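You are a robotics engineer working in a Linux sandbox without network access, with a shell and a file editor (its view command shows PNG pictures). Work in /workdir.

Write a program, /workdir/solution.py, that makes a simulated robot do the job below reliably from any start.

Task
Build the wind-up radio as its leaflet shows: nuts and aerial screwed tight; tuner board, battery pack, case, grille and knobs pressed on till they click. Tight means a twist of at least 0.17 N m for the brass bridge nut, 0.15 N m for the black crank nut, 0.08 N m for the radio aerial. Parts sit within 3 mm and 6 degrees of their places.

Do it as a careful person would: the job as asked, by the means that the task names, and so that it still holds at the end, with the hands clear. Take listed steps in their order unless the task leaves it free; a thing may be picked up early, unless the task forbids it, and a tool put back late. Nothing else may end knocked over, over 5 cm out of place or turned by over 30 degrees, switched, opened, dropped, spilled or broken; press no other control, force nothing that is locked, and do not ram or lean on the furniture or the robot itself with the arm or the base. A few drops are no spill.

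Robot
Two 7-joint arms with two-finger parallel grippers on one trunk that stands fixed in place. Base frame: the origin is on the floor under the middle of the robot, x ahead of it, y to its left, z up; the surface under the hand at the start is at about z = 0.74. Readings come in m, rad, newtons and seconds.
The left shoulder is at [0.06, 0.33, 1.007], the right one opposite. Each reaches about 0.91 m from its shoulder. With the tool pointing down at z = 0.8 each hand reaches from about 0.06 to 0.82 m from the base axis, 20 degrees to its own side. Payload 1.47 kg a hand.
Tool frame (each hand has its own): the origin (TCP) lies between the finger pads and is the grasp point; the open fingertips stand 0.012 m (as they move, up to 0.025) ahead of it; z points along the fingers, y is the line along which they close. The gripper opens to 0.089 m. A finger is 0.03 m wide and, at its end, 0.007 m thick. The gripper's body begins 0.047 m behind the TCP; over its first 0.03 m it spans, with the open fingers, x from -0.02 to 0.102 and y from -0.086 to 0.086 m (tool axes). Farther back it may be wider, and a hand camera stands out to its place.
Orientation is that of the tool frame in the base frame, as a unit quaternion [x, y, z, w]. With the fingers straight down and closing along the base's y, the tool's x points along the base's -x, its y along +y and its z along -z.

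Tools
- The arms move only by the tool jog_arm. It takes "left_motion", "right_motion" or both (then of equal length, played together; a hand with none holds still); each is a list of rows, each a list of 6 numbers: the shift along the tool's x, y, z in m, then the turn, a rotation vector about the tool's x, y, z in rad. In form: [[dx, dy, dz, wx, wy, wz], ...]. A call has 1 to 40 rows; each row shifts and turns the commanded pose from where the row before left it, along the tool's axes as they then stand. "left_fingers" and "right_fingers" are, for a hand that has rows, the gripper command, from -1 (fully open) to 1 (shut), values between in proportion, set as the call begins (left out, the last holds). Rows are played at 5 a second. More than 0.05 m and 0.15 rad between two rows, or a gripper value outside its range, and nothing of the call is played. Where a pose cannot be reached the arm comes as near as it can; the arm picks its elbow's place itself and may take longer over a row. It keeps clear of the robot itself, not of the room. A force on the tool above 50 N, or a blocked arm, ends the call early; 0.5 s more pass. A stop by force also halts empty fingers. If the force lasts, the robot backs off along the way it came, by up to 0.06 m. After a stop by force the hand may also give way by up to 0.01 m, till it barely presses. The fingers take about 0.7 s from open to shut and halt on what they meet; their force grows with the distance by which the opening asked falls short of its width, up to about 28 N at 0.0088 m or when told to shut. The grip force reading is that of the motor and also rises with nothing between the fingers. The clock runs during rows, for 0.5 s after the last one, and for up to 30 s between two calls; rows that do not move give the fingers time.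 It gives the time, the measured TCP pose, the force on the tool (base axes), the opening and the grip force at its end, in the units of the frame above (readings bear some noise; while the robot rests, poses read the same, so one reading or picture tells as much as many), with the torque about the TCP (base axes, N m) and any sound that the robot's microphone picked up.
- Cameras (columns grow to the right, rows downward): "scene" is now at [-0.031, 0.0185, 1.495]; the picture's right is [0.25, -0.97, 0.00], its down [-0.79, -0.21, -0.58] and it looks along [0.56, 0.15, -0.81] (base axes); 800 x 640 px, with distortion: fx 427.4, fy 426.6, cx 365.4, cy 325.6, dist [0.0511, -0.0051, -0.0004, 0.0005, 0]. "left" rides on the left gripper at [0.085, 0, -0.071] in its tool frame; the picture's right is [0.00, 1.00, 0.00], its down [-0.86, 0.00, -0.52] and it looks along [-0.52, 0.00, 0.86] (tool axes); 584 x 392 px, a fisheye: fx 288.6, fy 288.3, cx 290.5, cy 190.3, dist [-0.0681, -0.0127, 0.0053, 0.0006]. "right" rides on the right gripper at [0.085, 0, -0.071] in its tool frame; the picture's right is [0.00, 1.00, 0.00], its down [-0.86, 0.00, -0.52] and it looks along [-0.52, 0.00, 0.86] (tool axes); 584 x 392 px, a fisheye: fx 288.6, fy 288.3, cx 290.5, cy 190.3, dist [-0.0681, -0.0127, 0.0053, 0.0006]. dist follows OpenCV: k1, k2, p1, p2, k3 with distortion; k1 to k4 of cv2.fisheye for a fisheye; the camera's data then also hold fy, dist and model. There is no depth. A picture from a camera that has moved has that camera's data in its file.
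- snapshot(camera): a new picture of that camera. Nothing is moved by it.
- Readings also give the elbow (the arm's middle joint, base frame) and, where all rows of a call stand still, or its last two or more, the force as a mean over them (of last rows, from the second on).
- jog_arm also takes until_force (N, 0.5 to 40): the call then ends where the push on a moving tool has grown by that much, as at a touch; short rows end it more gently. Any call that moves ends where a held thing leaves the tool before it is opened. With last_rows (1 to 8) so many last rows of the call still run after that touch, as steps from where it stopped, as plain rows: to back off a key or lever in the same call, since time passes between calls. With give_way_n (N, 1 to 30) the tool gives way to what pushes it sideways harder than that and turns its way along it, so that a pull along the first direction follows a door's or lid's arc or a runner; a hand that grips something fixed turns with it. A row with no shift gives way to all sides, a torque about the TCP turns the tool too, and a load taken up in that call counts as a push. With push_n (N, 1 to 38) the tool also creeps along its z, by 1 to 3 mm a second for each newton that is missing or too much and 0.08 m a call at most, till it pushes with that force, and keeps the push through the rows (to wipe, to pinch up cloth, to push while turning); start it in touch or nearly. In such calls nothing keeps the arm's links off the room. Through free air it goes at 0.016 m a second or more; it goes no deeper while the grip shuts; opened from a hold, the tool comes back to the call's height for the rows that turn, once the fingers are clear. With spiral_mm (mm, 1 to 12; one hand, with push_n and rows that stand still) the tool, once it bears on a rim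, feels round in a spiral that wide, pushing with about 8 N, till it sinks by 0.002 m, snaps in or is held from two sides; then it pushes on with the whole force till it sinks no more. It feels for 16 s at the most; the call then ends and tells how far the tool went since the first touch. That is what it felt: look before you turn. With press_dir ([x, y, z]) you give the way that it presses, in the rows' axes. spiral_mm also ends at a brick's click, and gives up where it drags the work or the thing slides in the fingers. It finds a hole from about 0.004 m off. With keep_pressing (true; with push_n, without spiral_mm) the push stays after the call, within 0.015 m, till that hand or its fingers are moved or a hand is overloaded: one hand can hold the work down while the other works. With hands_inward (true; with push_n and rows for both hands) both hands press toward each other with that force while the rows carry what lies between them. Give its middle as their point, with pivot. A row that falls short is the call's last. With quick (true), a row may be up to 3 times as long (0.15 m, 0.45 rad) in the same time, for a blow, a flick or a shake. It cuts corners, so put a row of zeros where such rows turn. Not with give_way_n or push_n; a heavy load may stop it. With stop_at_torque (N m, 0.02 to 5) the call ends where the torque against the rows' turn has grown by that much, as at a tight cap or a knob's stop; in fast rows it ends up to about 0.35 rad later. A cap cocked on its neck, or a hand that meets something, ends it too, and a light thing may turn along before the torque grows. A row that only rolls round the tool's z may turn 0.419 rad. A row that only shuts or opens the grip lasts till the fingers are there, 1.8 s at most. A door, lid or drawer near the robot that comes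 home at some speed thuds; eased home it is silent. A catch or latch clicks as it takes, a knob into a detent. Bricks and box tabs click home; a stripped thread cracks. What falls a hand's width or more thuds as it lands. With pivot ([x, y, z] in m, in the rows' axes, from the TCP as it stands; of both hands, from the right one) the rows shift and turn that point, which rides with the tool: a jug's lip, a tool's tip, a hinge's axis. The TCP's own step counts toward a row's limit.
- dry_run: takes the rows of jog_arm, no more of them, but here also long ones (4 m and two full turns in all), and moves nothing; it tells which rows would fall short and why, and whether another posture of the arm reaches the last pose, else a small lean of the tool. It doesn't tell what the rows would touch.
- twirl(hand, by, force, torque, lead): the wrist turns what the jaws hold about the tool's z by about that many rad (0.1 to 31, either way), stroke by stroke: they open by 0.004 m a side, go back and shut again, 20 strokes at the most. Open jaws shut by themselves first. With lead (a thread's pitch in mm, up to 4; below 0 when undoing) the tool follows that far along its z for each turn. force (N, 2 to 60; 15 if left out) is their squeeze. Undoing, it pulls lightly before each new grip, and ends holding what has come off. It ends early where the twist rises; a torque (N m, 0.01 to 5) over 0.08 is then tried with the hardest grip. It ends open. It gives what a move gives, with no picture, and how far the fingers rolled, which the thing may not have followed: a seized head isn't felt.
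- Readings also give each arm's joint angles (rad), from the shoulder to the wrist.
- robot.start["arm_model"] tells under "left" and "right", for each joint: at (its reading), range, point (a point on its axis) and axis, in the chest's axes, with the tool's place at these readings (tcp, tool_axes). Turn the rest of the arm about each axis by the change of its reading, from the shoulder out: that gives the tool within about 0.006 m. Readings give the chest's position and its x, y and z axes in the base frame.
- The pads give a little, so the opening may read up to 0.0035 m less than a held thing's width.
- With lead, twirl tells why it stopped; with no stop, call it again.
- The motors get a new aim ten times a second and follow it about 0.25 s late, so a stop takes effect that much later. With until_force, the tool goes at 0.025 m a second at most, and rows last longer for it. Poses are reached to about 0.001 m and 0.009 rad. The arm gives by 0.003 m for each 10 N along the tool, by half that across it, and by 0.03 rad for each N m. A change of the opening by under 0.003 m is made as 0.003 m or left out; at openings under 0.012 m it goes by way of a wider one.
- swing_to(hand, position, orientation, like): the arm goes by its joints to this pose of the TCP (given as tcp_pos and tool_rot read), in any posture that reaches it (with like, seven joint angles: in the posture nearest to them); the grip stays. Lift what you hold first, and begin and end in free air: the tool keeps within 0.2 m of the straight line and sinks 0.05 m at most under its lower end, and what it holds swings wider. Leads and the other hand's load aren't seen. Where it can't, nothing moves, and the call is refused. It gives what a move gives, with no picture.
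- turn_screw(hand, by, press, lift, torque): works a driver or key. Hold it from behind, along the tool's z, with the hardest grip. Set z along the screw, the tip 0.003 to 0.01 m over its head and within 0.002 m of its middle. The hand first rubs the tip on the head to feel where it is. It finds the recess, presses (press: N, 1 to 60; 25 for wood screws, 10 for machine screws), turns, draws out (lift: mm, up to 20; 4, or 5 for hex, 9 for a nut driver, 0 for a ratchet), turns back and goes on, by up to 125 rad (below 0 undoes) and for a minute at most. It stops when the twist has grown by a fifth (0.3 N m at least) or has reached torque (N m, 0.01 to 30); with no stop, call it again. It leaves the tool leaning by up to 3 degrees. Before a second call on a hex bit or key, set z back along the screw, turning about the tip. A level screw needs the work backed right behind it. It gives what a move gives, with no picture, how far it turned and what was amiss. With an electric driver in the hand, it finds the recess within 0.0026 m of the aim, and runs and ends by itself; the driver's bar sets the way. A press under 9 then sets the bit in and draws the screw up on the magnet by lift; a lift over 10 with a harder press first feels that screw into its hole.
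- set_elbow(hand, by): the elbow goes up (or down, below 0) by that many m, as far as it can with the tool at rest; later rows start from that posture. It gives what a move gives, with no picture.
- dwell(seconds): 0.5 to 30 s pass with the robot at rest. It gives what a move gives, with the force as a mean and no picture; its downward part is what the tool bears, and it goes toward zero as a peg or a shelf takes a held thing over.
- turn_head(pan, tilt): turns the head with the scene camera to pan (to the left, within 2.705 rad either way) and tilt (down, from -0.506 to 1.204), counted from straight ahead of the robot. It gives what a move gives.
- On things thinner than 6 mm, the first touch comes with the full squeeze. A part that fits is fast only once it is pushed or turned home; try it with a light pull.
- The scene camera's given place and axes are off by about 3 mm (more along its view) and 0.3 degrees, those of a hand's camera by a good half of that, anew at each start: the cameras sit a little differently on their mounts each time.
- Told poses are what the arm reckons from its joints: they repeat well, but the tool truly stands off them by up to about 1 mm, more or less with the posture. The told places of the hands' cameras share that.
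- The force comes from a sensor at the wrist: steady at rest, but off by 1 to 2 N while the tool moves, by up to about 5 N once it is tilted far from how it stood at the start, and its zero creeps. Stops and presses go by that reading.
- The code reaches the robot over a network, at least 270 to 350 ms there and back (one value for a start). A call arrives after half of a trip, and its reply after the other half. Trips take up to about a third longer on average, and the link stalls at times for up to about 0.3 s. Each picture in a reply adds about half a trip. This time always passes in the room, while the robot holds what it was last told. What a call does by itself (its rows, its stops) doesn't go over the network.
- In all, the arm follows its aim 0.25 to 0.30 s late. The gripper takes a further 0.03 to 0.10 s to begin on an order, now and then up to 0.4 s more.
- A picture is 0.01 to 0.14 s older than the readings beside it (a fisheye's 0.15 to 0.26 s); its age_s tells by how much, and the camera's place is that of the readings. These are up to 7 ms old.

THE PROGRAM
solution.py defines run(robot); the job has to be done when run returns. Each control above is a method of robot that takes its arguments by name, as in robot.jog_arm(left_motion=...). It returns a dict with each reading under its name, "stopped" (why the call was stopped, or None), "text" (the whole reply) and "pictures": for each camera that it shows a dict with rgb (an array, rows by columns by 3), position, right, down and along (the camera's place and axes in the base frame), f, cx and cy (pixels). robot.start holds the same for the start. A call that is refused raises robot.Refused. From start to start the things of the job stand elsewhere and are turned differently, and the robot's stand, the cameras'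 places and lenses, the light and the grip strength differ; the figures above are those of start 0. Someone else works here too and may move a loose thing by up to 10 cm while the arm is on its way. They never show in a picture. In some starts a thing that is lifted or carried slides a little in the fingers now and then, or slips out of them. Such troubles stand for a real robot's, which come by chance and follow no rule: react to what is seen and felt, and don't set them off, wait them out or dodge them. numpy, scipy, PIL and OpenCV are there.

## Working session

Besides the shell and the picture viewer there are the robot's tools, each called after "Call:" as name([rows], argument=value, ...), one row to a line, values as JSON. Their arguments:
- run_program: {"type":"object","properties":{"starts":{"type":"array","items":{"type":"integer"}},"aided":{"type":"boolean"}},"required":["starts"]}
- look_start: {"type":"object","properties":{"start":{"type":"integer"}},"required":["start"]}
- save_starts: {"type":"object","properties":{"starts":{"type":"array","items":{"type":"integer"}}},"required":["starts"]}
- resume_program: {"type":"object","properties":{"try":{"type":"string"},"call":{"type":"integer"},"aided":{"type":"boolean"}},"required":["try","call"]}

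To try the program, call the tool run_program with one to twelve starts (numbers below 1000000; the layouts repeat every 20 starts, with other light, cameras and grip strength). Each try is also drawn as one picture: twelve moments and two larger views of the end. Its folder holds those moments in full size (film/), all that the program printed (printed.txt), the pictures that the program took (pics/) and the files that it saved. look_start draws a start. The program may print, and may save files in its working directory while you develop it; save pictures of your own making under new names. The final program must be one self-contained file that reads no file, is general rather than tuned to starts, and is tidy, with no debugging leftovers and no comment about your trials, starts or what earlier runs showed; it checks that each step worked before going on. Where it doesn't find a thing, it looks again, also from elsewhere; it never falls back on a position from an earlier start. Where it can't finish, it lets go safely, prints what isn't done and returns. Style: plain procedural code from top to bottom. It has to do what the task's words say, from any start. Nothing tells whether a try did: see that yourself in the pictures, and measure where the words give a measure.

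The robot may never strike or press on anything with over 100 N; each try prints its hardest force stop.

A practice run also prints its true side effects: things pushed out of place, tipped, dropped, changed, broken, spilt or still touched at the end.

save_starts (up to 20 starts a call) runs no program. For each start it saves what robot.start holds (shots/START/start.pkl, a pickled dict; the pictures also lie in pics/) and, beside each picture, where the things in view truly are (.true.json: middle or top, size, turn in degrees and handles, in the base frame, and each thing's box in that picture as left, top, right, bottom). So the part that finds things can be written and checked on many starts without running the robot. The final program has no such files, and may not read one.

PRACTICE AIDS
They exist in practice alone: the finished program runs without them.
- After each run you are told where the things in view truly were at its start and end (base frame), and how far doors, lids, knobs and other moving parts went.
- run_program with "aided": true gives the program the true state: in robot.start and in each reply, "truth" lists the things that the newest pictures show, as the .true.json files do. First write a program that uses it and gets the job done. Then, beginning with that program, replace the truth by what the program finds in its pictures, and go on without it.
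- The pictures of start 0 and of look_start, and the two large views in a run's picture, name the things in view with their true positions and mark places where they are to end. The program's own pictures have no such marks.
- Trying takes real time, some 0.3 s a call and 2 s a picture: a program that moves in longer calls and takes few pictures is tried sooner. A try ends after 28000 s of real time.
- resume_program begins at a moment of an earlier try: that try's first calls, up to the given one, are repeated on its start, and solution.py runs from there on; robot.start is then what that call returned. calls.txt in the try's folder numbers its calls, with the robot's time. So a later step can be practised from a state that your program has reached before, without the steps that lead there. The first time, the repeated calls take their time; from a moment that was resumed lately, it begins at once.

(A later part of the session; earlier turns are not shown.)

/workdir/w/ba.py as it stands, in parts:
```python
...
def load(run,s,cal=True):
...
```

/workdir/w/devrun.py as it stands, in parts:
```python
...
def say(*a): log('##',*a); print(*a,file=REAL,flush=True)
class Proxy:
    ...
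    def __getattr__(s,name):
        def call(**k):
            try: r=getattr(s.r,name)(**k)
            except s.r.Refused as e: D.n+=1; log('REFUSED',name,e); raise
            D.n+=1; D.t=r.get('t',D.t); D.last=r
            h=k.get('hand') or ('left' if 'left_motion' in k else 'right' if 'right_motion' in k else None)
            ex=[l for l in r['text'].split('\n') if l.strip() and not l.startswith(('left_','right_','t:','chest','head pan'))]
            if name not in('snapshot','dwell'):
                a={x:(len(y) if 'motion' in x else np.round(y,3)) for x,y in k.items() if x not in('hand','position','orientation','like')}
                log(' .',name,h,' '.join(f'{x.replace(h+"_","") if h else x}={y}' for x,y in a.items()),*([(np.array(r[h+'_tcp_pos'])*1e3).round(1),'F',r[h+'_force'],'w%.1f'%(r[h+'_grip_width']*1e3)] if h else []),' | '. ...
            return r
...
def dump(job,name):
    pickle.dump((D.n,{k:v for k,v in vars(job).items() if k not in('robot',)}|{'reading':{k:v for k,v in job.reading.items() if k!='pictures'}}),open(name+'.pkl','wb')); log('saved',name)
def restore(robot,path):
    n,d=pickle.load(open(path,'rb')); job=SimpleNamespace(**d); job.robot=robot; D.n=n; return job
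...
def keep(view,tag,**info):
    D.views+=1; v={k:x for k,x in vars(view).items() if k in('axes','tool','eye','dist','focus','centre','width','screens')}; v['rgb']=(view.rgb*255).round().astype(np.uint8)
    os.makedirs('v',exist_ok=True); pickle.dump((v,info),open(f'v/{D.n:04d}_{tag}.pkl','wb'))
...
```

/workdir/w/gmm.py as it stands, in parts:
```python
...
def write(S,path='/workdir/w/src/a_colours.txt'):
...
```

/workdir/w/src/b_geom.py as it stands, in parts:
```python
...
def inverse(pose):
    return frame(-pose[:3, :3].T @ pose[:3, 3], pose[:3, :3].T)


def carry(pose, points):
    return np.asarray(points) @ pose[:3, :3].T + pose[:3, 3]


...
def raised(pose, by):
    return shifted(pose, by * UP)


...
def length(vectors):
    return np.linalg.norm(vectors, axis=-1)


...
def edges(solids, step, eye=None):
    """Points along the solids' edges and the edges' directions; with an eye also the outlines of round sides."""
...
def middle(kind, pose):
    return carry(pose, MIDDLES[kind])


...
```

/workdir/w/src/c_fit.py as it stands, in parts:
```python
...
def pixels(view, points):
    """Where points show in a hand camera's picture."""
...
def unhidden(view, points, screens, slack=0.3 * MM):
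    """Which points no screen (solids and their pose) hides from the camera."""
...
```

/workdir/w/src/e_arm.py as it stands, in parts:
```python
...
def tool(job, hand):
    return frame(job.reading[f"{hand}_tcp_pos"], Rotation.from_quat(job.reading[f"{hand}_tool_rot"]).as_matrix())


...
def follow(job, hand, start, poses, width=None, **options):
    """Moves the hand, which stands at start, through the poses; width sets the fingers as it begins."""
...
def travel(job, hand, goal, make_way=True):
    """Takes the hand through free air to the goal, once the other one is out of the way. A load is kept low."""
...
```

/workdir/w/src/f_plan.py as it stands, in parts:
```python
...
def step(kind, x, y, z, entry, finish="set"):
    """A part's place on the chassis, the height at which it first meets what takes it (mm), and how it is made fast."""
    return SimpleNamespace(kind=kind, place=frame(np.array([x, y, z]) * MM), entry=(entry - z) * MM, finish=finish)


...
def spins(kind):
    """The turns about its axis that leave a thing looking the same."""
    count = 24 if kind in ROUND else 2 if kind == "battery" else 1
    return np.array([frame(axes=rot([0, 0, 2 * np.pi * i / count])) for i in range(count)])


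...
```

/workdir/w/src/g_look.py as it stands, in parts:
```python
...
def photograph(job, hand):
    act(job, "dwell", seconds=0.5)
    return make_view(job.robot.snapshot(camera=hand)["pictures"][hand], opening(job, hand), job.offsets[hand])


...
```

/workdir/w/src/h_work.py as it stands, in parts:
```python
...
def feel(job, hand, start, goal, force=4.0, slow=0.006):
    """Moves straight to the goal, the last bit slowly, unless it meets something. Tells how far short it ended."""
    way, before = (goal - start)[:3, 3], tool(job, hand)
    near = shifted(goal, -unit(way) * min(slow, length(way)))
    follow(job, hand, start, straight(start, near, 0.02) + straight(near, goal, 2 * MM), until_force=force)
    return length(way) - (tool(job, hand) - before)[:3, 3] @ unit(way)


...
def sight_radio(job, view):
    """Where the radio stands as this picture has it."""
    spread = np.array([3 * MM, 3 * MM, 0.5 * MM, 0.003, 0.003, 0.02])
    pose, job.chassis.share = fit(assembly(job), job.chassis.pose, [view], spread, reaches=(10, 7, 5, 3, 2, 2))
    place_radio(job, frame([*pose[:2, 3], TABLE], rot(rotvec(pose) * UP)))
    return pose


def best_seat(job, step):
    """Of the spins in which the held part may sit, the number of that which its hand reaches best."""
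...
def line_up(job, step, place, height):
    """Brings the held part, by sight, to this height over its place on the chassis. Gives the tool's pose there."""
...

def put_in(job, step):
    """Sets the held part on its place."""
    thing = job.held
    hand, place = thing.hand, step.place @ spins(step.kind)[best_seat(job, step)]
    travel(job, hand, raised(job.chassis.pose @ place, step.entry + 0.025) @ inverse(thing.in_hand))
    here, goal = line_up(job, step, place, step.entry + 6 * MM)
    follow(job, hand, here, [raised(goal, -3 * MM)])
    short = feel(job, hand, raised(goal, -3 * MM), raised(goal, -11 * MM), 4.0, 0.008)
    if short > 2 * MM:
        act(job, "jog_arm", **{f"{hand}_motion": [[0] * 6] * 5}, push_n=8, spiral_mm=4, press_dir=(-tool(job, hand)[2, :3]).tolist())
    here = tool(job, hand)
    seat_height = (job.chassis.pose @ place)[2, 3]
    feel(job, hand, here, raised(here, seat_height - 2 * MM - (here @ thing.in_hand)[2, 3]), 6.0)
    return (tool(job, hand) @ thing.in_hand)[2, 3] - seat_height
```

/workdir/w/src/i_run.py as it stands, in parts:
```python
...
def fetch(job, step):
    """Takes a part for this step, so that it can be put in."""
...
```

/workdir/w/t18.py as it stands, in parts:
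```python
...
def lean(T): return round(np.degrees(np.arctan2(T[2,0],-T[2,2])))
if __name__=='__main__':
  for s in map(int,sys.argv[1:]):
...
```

```bash
cd /workdir/runs && cut -c1-330 007_start4/log.txt | grep -v "\. \(swing\|jog_arm [a-z]* motion=[0-9]* \[\|jog_arm [a-z]* motion=1 fing\)" | head -120
```

```text
  28   46.3 {'left': array([ 0., -0., -0.]), 'right': array([-0., -0.,  0.])} -0.6110000000000001 leaflet[889. 145. 879.] tilt60 c2.1 s0.50? case[617. 454. 779.] tilt0 c2.2 s0.72? rack[ 640. -227.  754.] tilt0 c1.3 s0.56? chassis[629. 166. 796.] tilt0 c2.2 s0.53?
  28   46.3 recognised bridge[ 567. -198.  769.] tilt0 c2.0 s0.67?; grille[389. 329. 746.] tilt0 c2.1 s0.78?; speaker[568. -16. 764.] tilt0 c1.6 s0.61?; drum[ 473. -105.  780.] tilt0 c1.4 s0.62?; cream gear[ 460. -324.  757.] tilt0 c2.1 s0.63?; red gear[646. -21. 757.] tilt0 c2.3 s0.64?; battery[382. -94. 750.] tilt93 c2.2 s0.74
  28   46.3 examine [ 0.69 -0.33  0.8 ] 0.05
  38   90.2 recognised aerial[ 692. -327.  798.] tilt0 c0.6 s0.59?; missing ['tuner']
  38   90.2 saved s0
  38   90.2 plan dynamo[458. -17. 756.] tilt0 c0.7 s0.65 left w28 th0 tip[ 0.  0. 14.] pick 0 1s
  44  104.5 confirm dynamo[456. -19. 756.] tilt0 c1.4 s0.43 [-1.2 -1.6  0. ]
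  46  108.6  . jog_arm left motion=4 until_force=5.0 [456.6 -18.2 778.9] F [0.6, 0.1, -0.4] w38.0 left joints allow a turn about the tool's z of: [2.618, -4.887]
  51  117.3 load dynamo 0.25 [-1.5 -0.1 -0.4] [-0.  -0.5 -0. ]
  51  117.3 radio 0.53 [ 0.8  0.5 -0. ] [ 0. -0. -0.]
  54  120.7 load dynamo 0.20 [0.6 0.2 0.4] [-0.  -0.8 -0. ]
  54  120.7 radio 0.47 [-0.  -0.   0.1] [-0. -0.  0.]
  57  124.6 load dynamo 0.21 [-0.4 -0.   0.2] [ 0.  -0.8  0. ]
  57  124.6 radio 0.48 [0.1 0.1 0. ] [-0. -0. -0.]
  60  127.8 load dynamo 0.29 [-0.3  0.   0.2] [ 0.  -0.6  0. ]
  60  127.8 radio 0.44 [-0.3 -0.3  0.1] [ 0.  -0.   0.1]
  62  131.5  . jog_arm left motion=5 until_force=4.0 [586.5 132.3 796.7] F [1.0, 0.2, -0.8] w27.9 left joints allow a turn about the tool's z of: [1.047, -6.283]
  63  133.2  . jog_arm left motion=4 until_force=6.0 [586.7 132.2 791.6] F [-0.3, 1.4, 4.2] w27.9 left joints allow a turn about the tool's z of: [1.047, -6.283]
  63  133.2 ## dynamo height 0.6
  65  136.1 saved s1
  65  136.1 plan drum[ 473. -105.  780.] tilt0 c1.4 s0.62 left w16 th0 tip[ 0.  0. 57.] pick 0 4s
  71  149.6 confirm drum[ 473. -106.  780.] tilt0 c1.2 s0.58 [-0.8 -0.5 -0. ]
  73  153.9  . jog_arm left motion=5 until_force=5.0 [ 472.6 -105.8  822.5] F [0.9, 0.1, -0.2] w25.6 left joints allow a turn about the tool's z of: [3.665, -3.316]
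  78  161.6 load drum 0.43 [-0.6 -0.1 -0.3] [ 0.   0.7 -0. ]
  78  161.6 radio 0.61 [-0.2  0.2 -0. ] [0. 0. 0.]
  80  165.3  . jog_arm left motion=5 until_force=4.0 [678.5 128.6 929.1] F [0.9, 0.1, -2.0] w16.0 left joints allow a turn about the tool's z of: [2.793, -3.84]
  81  170.5  . jog_arm left motion=8 until_force=6.0 [678.3 129.  834.9] F [-2.1, 1.1, 2.2] w16.0 left joints allow a turn about the tool's z of: [2.793, -3.84]
  81  170.5 ## drum height 1.0
  83  173.7 saved s2
  83  173.7 plan cream gear[ 460. -324.  757.] tilt0 c2.1 s0.63 left w43 th20 tip[ 2.  0. 15.] pick 20 2s
  89  184.8 confirm cream gear[ 460. -325.  757.] tilt0 c1.9 s0.38 [-0.8 -0.5 -0. ]
  91  190.1  . jog_arm left motion=5 until_force=5.0 [ 454.7 -320.5  777.2] F [0.9, 0.2, -1.0] w53.1 left joints allow a turn about the tool's z of: [3.665, -3.316]
  96  199.7 load cream gear 0.27 [-0.2  0.2 -0.1] [0.  0.1 0. ]
  96  199.7 radio 0.58 [ 0.5 -0.2 -0. ] [ 0.  -0.   0.1]
  99  203.0 load cream gear 0.27 [-0.2 -0.  -0.1] [ 0. -0.  0.]
  99  203.0 radio 0.55 [-0.3 -0.  -0. ] [ 0.  -0.  -0.1]
 101  206.8  . jog_arm left motion=5 until_force=4.0 [637.  130.5 830.4] F [0.0, 0.2, 0.0] w44.1 left joints allow a turn about the tool's z of: [4.014, -3.316] | stopped in row 5 (left hand): the force on the tool changed by as much as was asked; the commanded pose now lies on the row's line, as far along as the tool got
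 102  228.7  . jog_arm left motion=5 push_n=8 spiral_mm=4 press_dir=[-0.34 -0.    0.94] [631.8 131.5 786.9] F [-4.7, 1.6, 10.6] w42.8 left joints allow a turn about the tool's z of: [4.189, -3.491] | the left tool went since the first touch: [-0.0049, 0.0009, -0.0021]
 103  230.0  . jog_arm left motion=2 until_force=6.0 [631.8 131.5 786.9] F [-4.6, 1.5, 10.6] w42.8 left joints allow a turn about the tool's z of: [4.189, -3.491]
 103  230.0 ## cream gear height -2.0
 105  233.6 saved s3
 105  233.6 plan red gear[646. -21. 757.] tilt0 c2.3 s0.64 left w38 th0 tip[ 0.  0. 25.] pick 0 2s
 111  244.0 confirm red gear[645. -22. 757.] tilt0 c2.3 s0.44 [-1.2 -0.3 -0.1]
 113  248.0  . jog_arm left motion=4 until_force=5.0 [644.9 -21.4 789.3] F [0.8, -0.2, -0.1] w48.1 left joints allow a turn about the tool's z of: [3.316, -3.491]
 118  255.5 load red gear 0.39 [-0.3 -0.   0.2] [-0. -0.  0.]
 118  255.5 radio 0.29 [ 3.4 -0.5  0. ] [ 0.  -0.  -0.3]
 121  258.8 load red gear 0.40 [-0.  -0.1  0. ] [ 0.   0.1 -0. ]
 121  258.8 radio 0.56 [1.9 0.2 0.1] [-0.  -0.  -0.6]
 124  261.9 load red gear 0.36 [0. 0. 0.] [ 0.   0.1 -0. ]
 124  261.9 radio 0.55 [ 0.1 -0.2  0.1] [-0.  -0.  -0.1]
 127  265.1 load red gear 0.39 [-0.1 -0.1  0.1] [-0.   0.1  0. ]
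 127  265.1 radio 0.53 [-0.1  0.2  0. ] [ 0. -0. -0.]
 129  269.0  . jog_arm left motion=5 until_force=4.0 [607.7 131.8 843.4] F [0.8, 0.3, -0.1] w38.4 left joints allow a turn about the tool's z of: [3.665, -3.491] | stopped in row 5 (left hand): the force on the tool changed by as much as was asked; the commanded pose now lies on the row's line, as far along as the tool got
 130  273.8  . jog_arm left motion=5 push_n=8 spiral_mm=4 press_dir=[-0.   -0.01  1.  ] [607.  132.3 801.7] F [0.7, 0.3, 0.4] w38.4 left joints allow a turn about the tool's z of: [3.665, -3.491] | the left tool went since the first touch: [-0.0014, 0.0003, -0.0416] | stopped in row 5 (left hand): it sank and bears again, or is 
 131  275.8  . jog_arm left motion=3 until_force=6.0 [607.2 132.3 801.7] F [0.5, 0.4, 0.3] w38.4 left joints allow a turn about the tool's z of: [3.665, -3.491] | stopped in row 3 (left hand): the force on the tool changed by as much as was asked; the commanded pose now lies on the row's line, as far along as the tool got
 131  275.8 ## red gear height 0.5
 133  278.4 saved s4
 133  278.4 plan spacer[717. -81. 758.] tilt0 c1.6 s0.74 left w16 th20 tip[-4.  0. 23.] pick 20 2s
 139  288.6 confirm spacer[717. -81. 758.] tilt0 c0.8 s0.44 [-0.5 -0.7  0. ]
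 141  292.5  . jog_arm left motion=4 until_force=5.0 [705.9 -74.7 787.1] F [0.6, 0.5, -0.4] w25.6 left joints allow a turn about the tool's z of: [3.491, -3.316]
 146  301.6 load spacer 0.56 [ 0.2  0.  -0.4] [ 0.  -0.1  0. ]
 146  301.6 radio 0.57 [-0.3  0.1  0.1] [ 0. -0. -0.]
 149  304.9 load spacer 0.57 [ 0.2 -0.  -0.3] [ 0. -0.  0.]
 149  304.9 radio 0.61 [0.1 0.1 0.1] [ 0. -0.  0.]
 151  308.6  . jog_arm left motion=5 until_force=4.0 [717.9 139.1 845.8] F [1.5, 0.7, -1.2] w15.1 left joints allow a turn about the tool's z of: [1.571, -5.061]
 152  311.8  . jog_arm left motion=6 until_force=6.0 [718.  139.1 799.2] F [0.0, 0.4, 2.9] w15.1 left joints allow a turn about the tool's z of: [1.571, -5.061]
 152  311.8 ## spacer height 1.4
 154  314.9 saved s5
 154  314.9 examine [ 0.67 -0.07  0.75] 0.05
 165  337.6 recognised spacer[673. -73. 748.] tilt90 c1.7 s0.63?; missing ['tuner']
 165  337.6 plan spacer[673. -73. 748.] tilt90 c1.7 s0.63 left w16 th60 tip[ 2. -0. 21.] pick -30 put 55 tilt5 [ 0.48 -0.07] 5s
 171  356.0 confirm spacer[672. -73. 748.] tilt90 c1.1 s0.72 [-0.6 -0.6  0.1]
 173  360.1  . jog_arm left motion=4 until_force=5.0 [675.3 -58.  770.6] F [2.4, 1.0, -1.3] w25.2 left joints allow a turn about the tool's z of: [5.061, -1.571]
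 178  369.0 load spacer 0.69 [ 0.6 -0.1 -0. ] [-0.   0.5 -0. ]
 179  372.5  . jog_arm left motion=6 until_force=3.0 [462.9 -81.2 775.2] F [-0.5, 0.1, 2.1] w14.7 left joints allow a turn about the tool's z of: [5.411, -1.745] | stopped in row 6 (left hand): the force on the tool changed by as much as was asked; the commanded pose now lies on the row's line, as far along as the tool got
 181  375.2 plan spacer[481. -70. 758.] tilt0 c1.1 s0.69 left w16 th0 tip[ 0.  0. 16.] pick 0 3s
 187  386.6 confirm spacer[481. -71. 758.] tilt0 c0.8 s0.74 [-0.3 -0.9 -0. ]
 189  390.7  . jog_arm left motion=4 until_force=5.0 [481.5 -71.1 781. ] F [1.0, 0.3, 0.1] w25.2 left joints allow a turn about the tool's z of: [4.014, -3.142]
 194  398.2 load spacer 0.49 [ 0.1 -0.3 -0.1] [ 0.   0.2 -0. ]
 194  398.2 radio 0.64 [ 0.1 -0.3 -0. ] [ 0.   0.  -0.1]
 197  401.4 load spacer 0.45 [-0.4 -0.   0.1] [ 0.  -0.2 -0. ]
 197  401.4 radio 0.65 [ 0.  -0.2 -0. ] [0. 0. 0.]
 199  405.1  . jog_arm left motion=5 until_force=4.0 [549.  135.2 840.8] F [0.9, 0.1, 0.0] w14.7 left joints allow a turn about the tool's z of: [3.84, -3.665]
 200  408.4  . jog_arm left motion=6 until_force=6.0 [548.6 135.6 793.5] F [0.0, 0.8, 4.0] w14.7 left joints allow a turn about the tool's z of: [3.84, -3.665]
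 200  408.4 ## spacer height 0.8
 202  411.7 saved s6
 202  411.7 plan bridge[ 567. -198.  769.] tilt0 c2.0 s0.67 right w26 th20 tip[-11.   0.   3.] pick 20 0s
 209  423.0 confirm bridge[ 566. -199.  769.] tilt0 c2.0 s0.79 [-0.6 -0.1  0.1]
 211  426.9  . jog_arm right motion=4 until_force=5.0 [ 567.5 -196.1  792.7] F [0.0, -0.3, 0.1] w35.9 right joints allow a turn about the tool's z of: [5.236, -2.269]
 216  435.7 load bridge 0.58 [ 0.2  0.  -0.1] [-0.  -0.4  0.2]
 216  435.7 radio 0.62 [-0.7 -0.8  0.2] [-0.   0.  -0.1]
 219  439.0 load bridge 0.59 [ 0.1 -0.   0.1] [-0.  -0.2 -0. ]
 219  439.0 radio 0.63 [ 0.2 -0.1  0.2] [-0.  0.  0.]
 221  442.7  . jog_arm right motion=5 until_force=4.0 [633.4 132.5 871.8] F [-0.3, 0.2, -0.4] w26.0 right joints allow a turn about the tool's z of: [2.618, -4.189]
 222  446.7  . jog_arm right motion=6 until_force=6.0 [633.3 132.3 814.6] F [-0.9, -0.3, 0.9] w26.0 right joints allow a turn about the tool's z of: [2.618, -4.189] | stopped in row 6 (right hand): the force on the tool changed by as much as was asked; the commanded pose now lies on the row's line, as far along as the tool got
 222  446.7 ## bridge height 1.3
 224  449.3 saved s7
 224  449.3 cpu 58
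```

```bash
cd /workdir/runs && cut -c1-260 007_start13/log.txt | tail -42; ls 007_start13 007_start13/pics | head -30
```

```text
  67  156.3 REFUSED swing_to it found no way there; nothing moved
the arm refused: it found no way there; nothing moved
  67  156.3 plan drum[ 357. -249.  780.] tilt0 c1.2 s0.62 left w16 th0 tip[ 0.  0. 68.] pick 0 4s
  68  161.7  . jog_arm left motion=1 fingers=0.414 [ 269.9  520.1 1080.1] F [-0.2, 0.2, 0.2] w25.5 left joints allow a turn about the tool's z of: [4.887, -4.363]
  69  161.7 REFUSED swing_to it found no way there; nothing moved
the arm refused: it found no way there; nothing moved
  69  161.7 plan drum[ 357. -249.  780.] tilt0 c1.2 s0.62 left w16 th0 tip[ 0.  0. 68.] pick 0 4s
  70  167.2  . jog_arm left motion=1 fingers=0.414 [ 269.9  520.1 1080.1] F [0.0, 0.0, 0.4] w25.5 left joints allow a turn about the tool's z of: [4.887, -4.363]
  71  167.2 REFUSED swing_to it found no way there; nothing moved
the arm refused: it found no way there; nothing moved
  71  167.2 plan drum[ 357. -249.  780.] tilt0 c1.2 s0.62 left w16 th0 tip[ 0.  0. 57.] pick 0 4s
  72  172.6  . jog_arm left motion=1 fingers=0.414 [ 269.9  520.1 1080.1] F [-0.1, 0.1, 0.0] w25.5 left joints allow a turn about the tool's z of: [4.887, -4.363]
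  73  172.6 REFUSED swing_to it found no way there; nothing moved
the arm refused: it found no way there; nothing moved
  73  172.6 plan drum[ 357. -249.  780.] tilt0 c1.2 s0.62 left w16 th0 tip[ 0.  0. 57.] pick 0 3s
  74  176.7  . jog_arm left motion=1 fingers=0.414 [ 269.9  520.1 1080.1] F [0.1, 0.1, 0.0] w25.5 left joints allow a turn about the tool's z of: [4.887, -4.363]
  75  176.7 REFUSED swing_to it found no way there; nothing moved
the arm refused: it found no way there; nothing moved
  75  176.7 plan drum[ 357. -249.  780.] tilt0 c1.2 s0.62 left w16 th0 tip[ 0.  0. 68.] pick 0 3s
  76  180.9  . jog_arm left motion=1 fingers=0.414 [ 269.9  520.1 1080.1] F [0.1, -0.1, 0.1] w25.5 left joints allow a turn about the tool's z of: [4.887, -4.363]
  77  180.9 REFUSED swing_to it found no way there; nothing moved
the arm refused: it found no way there; nothing moved
  77  180.9 plan drum[ 357. -249.  780.] tilt0 c1.2 s0.62 left w16 th0 tip[ 0.  0. 57.] pick 0 3s
  78  185.1  . jog_arm left motion=1 fingers=0.414 [ 269.9  520.1 1080.1] F [-0.1, 0.3, 0.4] w25.5 left joints allow a turn about the tool's z of: [4.887, -4.363]
  79  185.1 REFUSED swing_to it found no way there; nothing moved
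the arm refused: it found no way there; nothing moved
  79  185.1 plan drum[ 357. -249.  780.] tilt0 c1.2 s0.62 left w16 th0 tip[ 0.  0. 57.] pick 0 2s
  80  189.1  . jog_arm left motion=1 fingers=0.414 [ 269.9  520.1 1080.1] F [0.0, -0.2, 0.2] w25.5 left joints allow a turn about the tool's z of: [4.887, -4.363]
  81  189.1 REFUSED swing_to it found no way there; nothing moved
the arm refused: it found no way there; nothing moved
  81  189.1 ## Traceback (most recent call last):
  File "/workdir/w/devrun.py", line 52, in run
    exec(compile(open('/workdir/w/exp.py').read(),'exp','exec'),globals()); experiment(Proxy(robot))
                                                                            ~~~~~~~~~~^^^^^^^^^^^^^^
  File "exp", line 5, in experiment
    cv2.setNumThreads(1)
    
  File "/workdir/w/src/i_run.py", line 25, in fetch
    raise Trouble(f"the {step.kind} couldn't be taken")
devrun.Trouble: the drum couldn't be taken

  81  189.1 cpu 78
007_start13:
calls.txt
film
film.png
log.txt
pics
printed.txt
s0.pkl
s1.pkl
solution.py
v

007_start13/pics:
000_left.json
000_left.png
000_right.json
000_right.png
000_scene.json
000_scene.png
005_left.json
005_left.png
009_left.json
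009_left.png
012_left.json
012_left.png
016_left.json
016_left.png
021_right.json
021_right.png
025_right.json
```

```bash
cd /workdir/w && cat > show.py <<'EOF'
from lib import *
import fnmatch
def loadv(f):
    v,info=pickle.load(open(f,'rb')); v=SimpleNamespace(**v); v.rgb=v.rgb.astype(np.float32)/255; return v,info
def draw(v,items,centre=None,half=None,size=480,gamma=.7,dots=True):
    im=(255*np.clip(v.rgb,0,1)**gamma).astype(np.uint8)
    if centre is None: x0=y0=0; z=size/im.shape[1]; W,H=size,int(im.shape[0]*z)
    else:
        c=pixels(v,centre); h=half/length(centre-v.eye)*v.focus[0]; z=size/2/h; x0,y0=c-h; W=H=size
    im=cv2.warpAffine(im,np.array([[z,0,-x0*z],[0,z,-y0*z]],float),(W,H),flags=cv2.INTER_CUBIC)
    cols=[(255,0,255),(0,255,255),(255,255,0),(0,255,0)]
    for i,(solids,pose) in enumerate(items if dots else []):
        pts,_=edges(solids,.0018,carry(inverse(pose),v.eye)); pts=carry(pose,pts)
        pts=pts[unhidden(v,pts,[*items,v.screens[0]])]
        for p in pixels(v,pts): cv2.circle(im,(int((p[0]-x0)*z*16),int((p[1]-y0)*z*16)),10,cols[i%4],-1,cv2.LINE_AA,4)
    return im
def tile(ims,cols,out):
    H=max(i.shape[0] for i in ims); W=max(i.shape[1] for i in ims); rows=-(-len(ims)//cols); S=np.zeros((rows*H,cols*W,3),np.uint8)
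    for k,i in enumerate(ims): S[k//cols*H:k//cols*H+i.shape[0],k%cols*W:k%cols*W+i.shape[1]]=i
    Image.fromarray(S).save(out)
if __name__=='__main__':
    run=sys.argv[1]; opt=dict(a.split('=') for a in sys.argv[2:] if '=' in a); ims=[]; size=int(opt.get('size',440)); half=float(opt.get('half',45))*MM; dots=opt.get('dots','1')=='1'
    for pat in [a for a in sys.argv[2:] if '=' not in a]:
        for f in sorted(glob.glob(f'/workdir/runs/{run}/v/{pat}*.pkl')):
            v,i=loadv(f); c=None
            if 'solids' in i:
                items=[(i['solids'],i['after'] if not isinstance(i['after'],Exception) else i['before'])]
                if i['load']: k,_,h=i['load']; items.append((SHAPES[k],v.tool@h)); c=carry(v.tool@h,[0,0,0.003])
            elif 'things' in i: items=[(SHAPES[k],P) for k,P in i['things'] if length(P[:2,3]-v.eye[:2])<.35]
            elif 'kind' in i: items=[(SHAPES[i['kind']],i['after'])]; c=middle(i['kind'],i['after'])
            else: items=[]
            im=draw(v,items,c if half else None,half,size,dots=dots); cv2.putText(im,os.path.basename(f)[:-4],(4,14),0,.5,(255,255,255),1); ims.append(im)
    tile(ims,int(opt.get('cols',3)),'a.png')
EOF
python3 show.py 007_start4 0060 0078 0099 0127 0197 0219
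```

```text
(no output)
```

View /workdir/w/a.png

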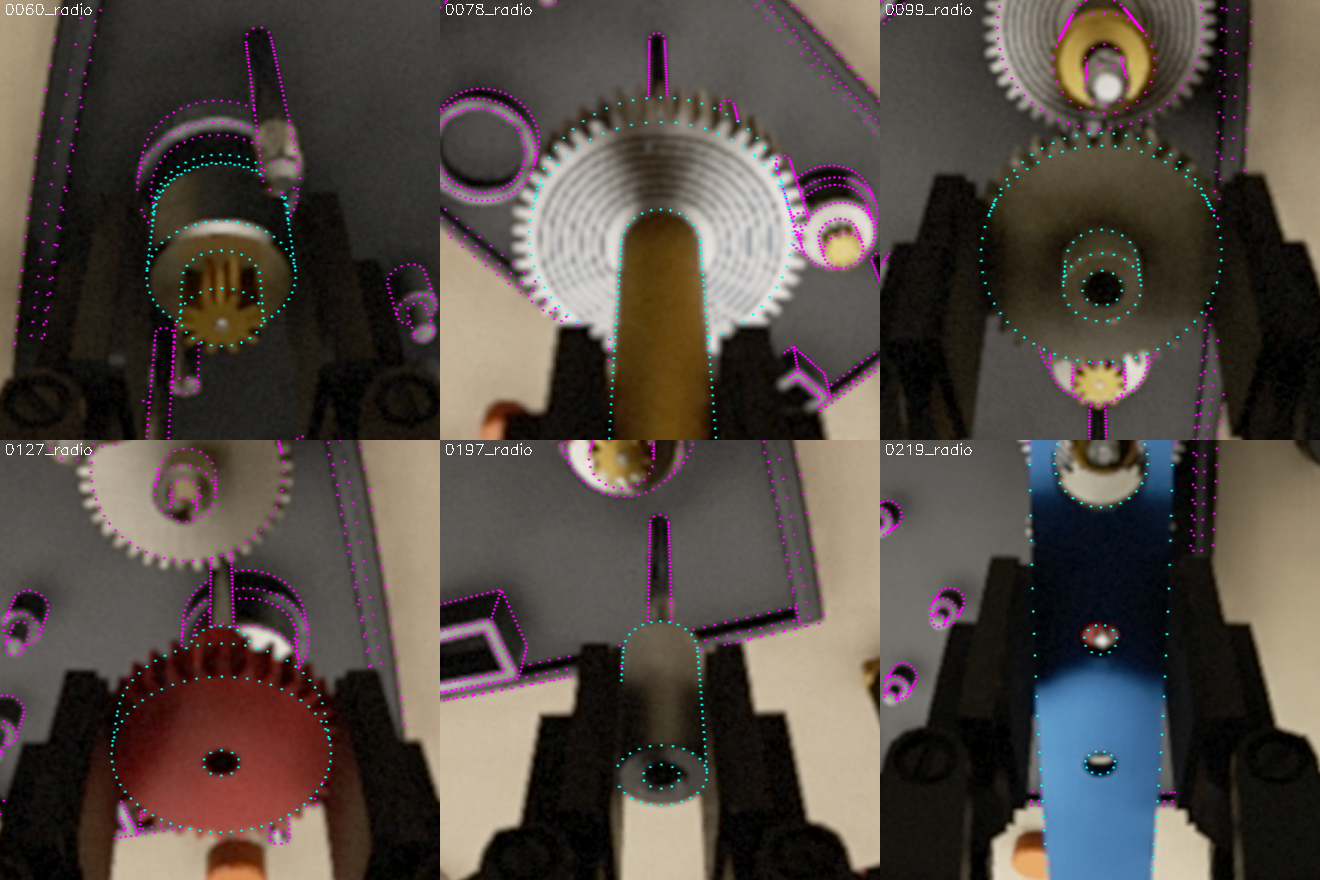

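```bash
cd /workdir/w && python3 - <<'EOF'
s=open('devrun.py').read()
s=s.replace("""if l.strip() and not l.startswith(('left_','right_','t:','chest','head pan'))]""","""if l.strip() and not l.startswith(('left_','right_','t:','chest','head pan')) and 'joints allow' not in l]
            ex=[l.replace("the force on the tool changed by as much as was asked; the commanded pose now lies on the row's line, as far along as the tool got",'touch') for l in ex]""")
s=s.replace("""'F',r[h+'_force'],""","""'F',r[h+'_force'],'Tz',r[h+'_ft_torque'][2],""")
open('devrun.py','w').write(s)
s=open('src/h_work.py').read()
a=s.index("def put_in")
s=s[:a]+'''def height_over(job, place):
    """How high the held part is over its place on the chassis."""
    return (tool(job, job.held.hand) @ job.held.in_hand)[2, 3] - TABLE - place[2, 3]


def sink(job, place, height, force):
    """Lowers the held part toward this height over its place, till it has twice met something or is there."""
    for _ in range(6):
        here, before = tool(job, job.held.hand), height_over(job, place)
        feel(job, job.held.hand, here, raised(here, height - before), force)
        if not job.reading["stopped"] or height_over(job, place) > before - 1.5 * MM:
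            break
    return height_over(job, place)


def feel_round(job, force):
    hand = job.held.hand
    act(job, "jog_arm", **{f"{hand}_motion": [[0] * 6] * 3}, push_n=force, spiral_mm=3, press_dir=(-tool(job, hand)[2, :3]).tolist())


def put_in(job, step):
    """Sets the held part on its place."""
    thing = job.held
    hand, place = thing.hand, step.place @ spins(step.kind)[best_seat(job, step)]
    travel(job, hand, raised(job.chassis.pose @ place, step.entry + 0.025) @ inverse(thing.in_hand))
    here, goal = line_up(job, step, place, step.entry + 6 * MM)
    follow(job, hand, here, [raised(goal, -3 * MM)])
    if sink(job, place, step.entry - 5 * MM, 4.0) > step.entry - 2.5 * MM:
        feel_round(job, 8)
    return sink(job, place, -2 * MM, 5.0)
'''
open('src/h_work.py','w').write(s)
EOF
cat > exp.py <<'EOF'
def pic(job,hand,tag):
    v=photograph(job,hand); keep(v,tag); return v
def experiment(robot):
    job=restore(robot,'/workdir/runs/007_start4/s7.pkl')
    ims=[]
    for pan,tl in ((-1.5,0.2),(-.7,-.3),(.7,-.3),(1.5,.2),(-2.6,.5),(0,1.2)):
        robot.turn_head(pan=pan,tilt=tl); ims.append(cv2.resize(robot.snapshot(camera='scene')['pictures']['scene']['rgb'],(500,400)))
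    Image.fromarray(np.vstack([np.hstack(ims[:3]),np.hstack(ims[3:])])).save('room.png')
    st=STEPS[8]; fetch(job,st); t=job.held; h=put_in(job,st); say(st.kind,'height %.1f'%(h*1e3)); hand=t.hand
    dump(job,'nut'); job.held=None
    pic(job,hand,'a')
    for i in range(4):
        act(job,'twirl',hand=hand,by=6.3,lead=1.5,torque=0.2); v=pic(job,hand,'b'); sight_radio(job,v)
EOF
```

```text
(no output)
```

Call:
resume_program(try="007_start4", call=224)

```text
start 4: the program ran to its end; ended at 618 s after 43 calls; force stops 0; side effects: none; picture: runs/008_start4/film.png
truly, at the start (base frame, m): radio chassis middle [0.629, 0.166, 0.796], turned 178.0 degrees; spring drum middle [0.473, -0.105, 0.78], turned 129.0 degrees; cream gear middle [0.46, -0.324, 0.757], turned 108.0 degrees; red gear middle [0.645, -0.021, 0.757], turned 109.0 degrees; small dynamo middle [0.457, -0.017, 0.756], turned 5.0 degrees; white spacer middle [0.673, -0.073, 0.747], turned 168.0 degrees; white spacer middle [0.717, -0.081, 0.757], turned -80.0 degrees; blue gear bridge middle [0.566, -0.198, 0.769], turned -90.0 degrees; small loudspeaker middle [0.568, -0.016, 0.764], turned -69.0 degrees; yellow crank middle [0.463, 0.053, 0.755], turned 90.0 degrees; brass bridge nut middle [0.762, 0.039, 0.747], turned -14.0 degrees; brass bridge nut middle [0.451, -0.231, 0.747], turned -162.0 degrees; tuner board middle [0.352, 0.14, 0.745], turned 85.0 degrees; green battery pack middle [0.382, -0.094, 0.747], turned -162.0 degrees; teal radio case middle [0.617, 0.454, 0.779], turned -179.0 degrees; speaker grille middle [0.39, 0.329, 0.747], turned 104.0 degrees
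truly, at the end (base frame, m): radio chassis middle [0.624, 0.167, 0.796], turned 177.0 degrees; spring drum middle [0.672, 0.13, 0.792], turned 116.0 degrees; cream gear middle [0.637, 0.132, 0.769], turned 149.0 degrees; red gear middle [0.607, 0.133, 0.769], turned 128.0 degrees; small dynamo middle [0.581, 0.134, 0.768], turned -59.0 degrees; white spacer middle [0.548, 0.136, 0.769], turned 162.0 degrees; white spacer middle [0.714, 0.128, 0.769], turned -156.0 degrees; blue gear bridge middle [0.631, 0.132, 0.79], turned 177.0 degrees; small loudspeaker middle [0.568, -0.016, 0.764], turned -69.0 degrees; yellow crank middle [0.463, 0.053, 0.755], turned 90.0 degrees; brass bridge nut middle [0.762, 0.039, 0.747], turned -14.0 degrees; brass bridge nut middle [0.548, 0.136, 0.802], turned -152.0 degrees; tuner board middle [0.352, 0.14, 0.745], turned 85.0 degrees; green battery pack middle [0.382, -0.094, 0.747], turned -162.0 degrees; teal radio case middle [0.617, 0.454, 0.779], turned -179.0 degrees; speaker grille middle [0.39, 0.329, 0.747], turned 104.0 degrees
brass nut height 6.6
```

```bash
cd /workdir/runs && cut -c1-420 008_start4/log.txt | tail -32; cat 008_start4/printed.txt | tail -5; tail -3 008_start4/calls.txt | cut -c1-300
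```

```text
 229  457.2  . turn_head None pan=0.7 tilt=-0.3 
 231  459.7  . turn_head None pan=1.5 tilt=0.2 
 233  464.4  . turn_head None pan=-2.6 tilt=0.5 
 235  468.1  . turn_head None pan=0 tilt=1.2 
 236  468.1 plan brass nut[ 452. -231.  747.] tilt0 c1.3 s0.75 right w24 th0 tip[0. 0. 2.] pick 0 0s
 237  470.5  . jog_arm right motion=1 fingers=0.234 [623.4 133.2 839.6] F [-0.4, 0.1, 0.0] Tz 0.01 w35.7 
 238  471.9  . jog_arm right motion=2 [623.4 132.6 883.6] F [-0.2, 0.3, 0.3] Tz 0.0 w35.7 
 239  474.3  . swing_to right  [ 451.8 -231.5  884.2] F [0.0, -0.1, 0.0] Tz 0.01 w35.7 
 240  475.8  . jog_arm right motion=3 [ 452.5 -230.8  793.7] F [0.3, 0.2, 0.1] Tz 0.01 w35.7 
 242  477.2 confirm brass nut[ 451. -231.  747.] tilt0 c1.8 s0.77 [-1.   0.1  0.1]
 243  478.9  . jog_arm right motion=1 [ 451.1 -230.9  787.9] F [0.5, -0.1, 0.4] Tz 0.01 w35.7 
 244  481.0  . jog_arm right motion=4 until_force=5.0 [ 451.1 -231.1  766.1] F [0.2, 0.1, 0.0] Tz 0.01 w35.7 
 245  482.3  . jog_arm right motion=1 fingers=1.0 [ 451.2 -230.9  766.5] F [0.1, -0.2, 0.2] Tz 0.01 w24.8 
 246  483.8  . jog_arm right motion=3 [ 451.1 -230.8  791.7] F [0.0, 0.0, -0.8] Tz 0.01 w24.8 
 247  487.6  . jog_arm right motion=14 [548.8 136.6 855.4] F [0.1, -0.5, -0.5] Tz 0.01 w24.8 
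 249  488.9 load brass nut 0.79 [ 0.1  0.  -0. ] [ 0.  -0.1  0. ]
 249  488.9 radio 0.45 [-0.   0.   0.2] [-0. -0. -0.]
 250  490.7  . jog_arm right motion=1 [547.6 136.7 833.2] F [-0.3, -0.2, -1.0] Tz 0.01 w24.8 
 251  492.6  . jog_arm right motion=4 until_force=4.0 [548.3 136.4 829.9] F [-0.1, -0.5, -0.6] Tz 0.02 w24.8 stopped in row 4 (right hand): touch
 252  494.2  . jog_arm right motion=4 until_force=4.0 [547.8 136.1 825.5] F [-0.2, -0.3, -0.5] Tz 0.01 w24.8 
 253  495.7  . jog_arm right motion=4 until_force=5.0 [547.8 136.1 825.5] F [0.0, -0.2, 0.0] Tz 0.02 w24.8 stopped in row 3 (right hand): touch
 253  495.7 ## brass nut height 6.6
 253  495.7 saved nut
 256  525.3  . twirl right by=6.3 lead=1.5 torque=0.2 [548.4 136.1 823.9] F [0.1, -0.2, -0.5] Tz 0.01 w37.6 fingers rolled: 6.301 | strokes: 3
 258  526.7 radio 0.42 [-0.2 -0.4  0.2] [ 0. -0.  0.]
 259  555.2  . twirl right by=6.3 lead=1.5 torque=0.2 [548.4 136.2 822.1] F [0.2, -0.4, -0.2] Tz 0.01 w37.6 fingers rolled: 6.301 | strokes: 3
 261  556.6 radio 0.38 [0.  0.  0.2] [-0. -0.  0.]
 262  585.5  . twirl right by=6.3 lead=1.5 torque=0.2 [548.3 136.  821.2] F [-0.1, -0.2, 0.2] Tz 0.01 w37.2 fingers rolled: 6.301 | strokes: 3
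 264  586.9 radio 0.38 [0.  0.1 0.2] [-0. -0. -0.]
 265  615.6  . twirl right by=6.3 lead=1.5 torque=0.2 [548.5 135.8 820.6] F [0.5, -0.1, 0.4] Tz 0.01 w36.7 fingers rolled: 6.301 | strokes: 3
 267  617.0 radio 0.37 [ 0.5 -0.2  0.3] [-0. -0.  0.]
 267  617.0 cpu 3
brass nut height 6.6
265 615.6 s twirl
266 617.0 s dwell
267 617.3 s snapshot
```

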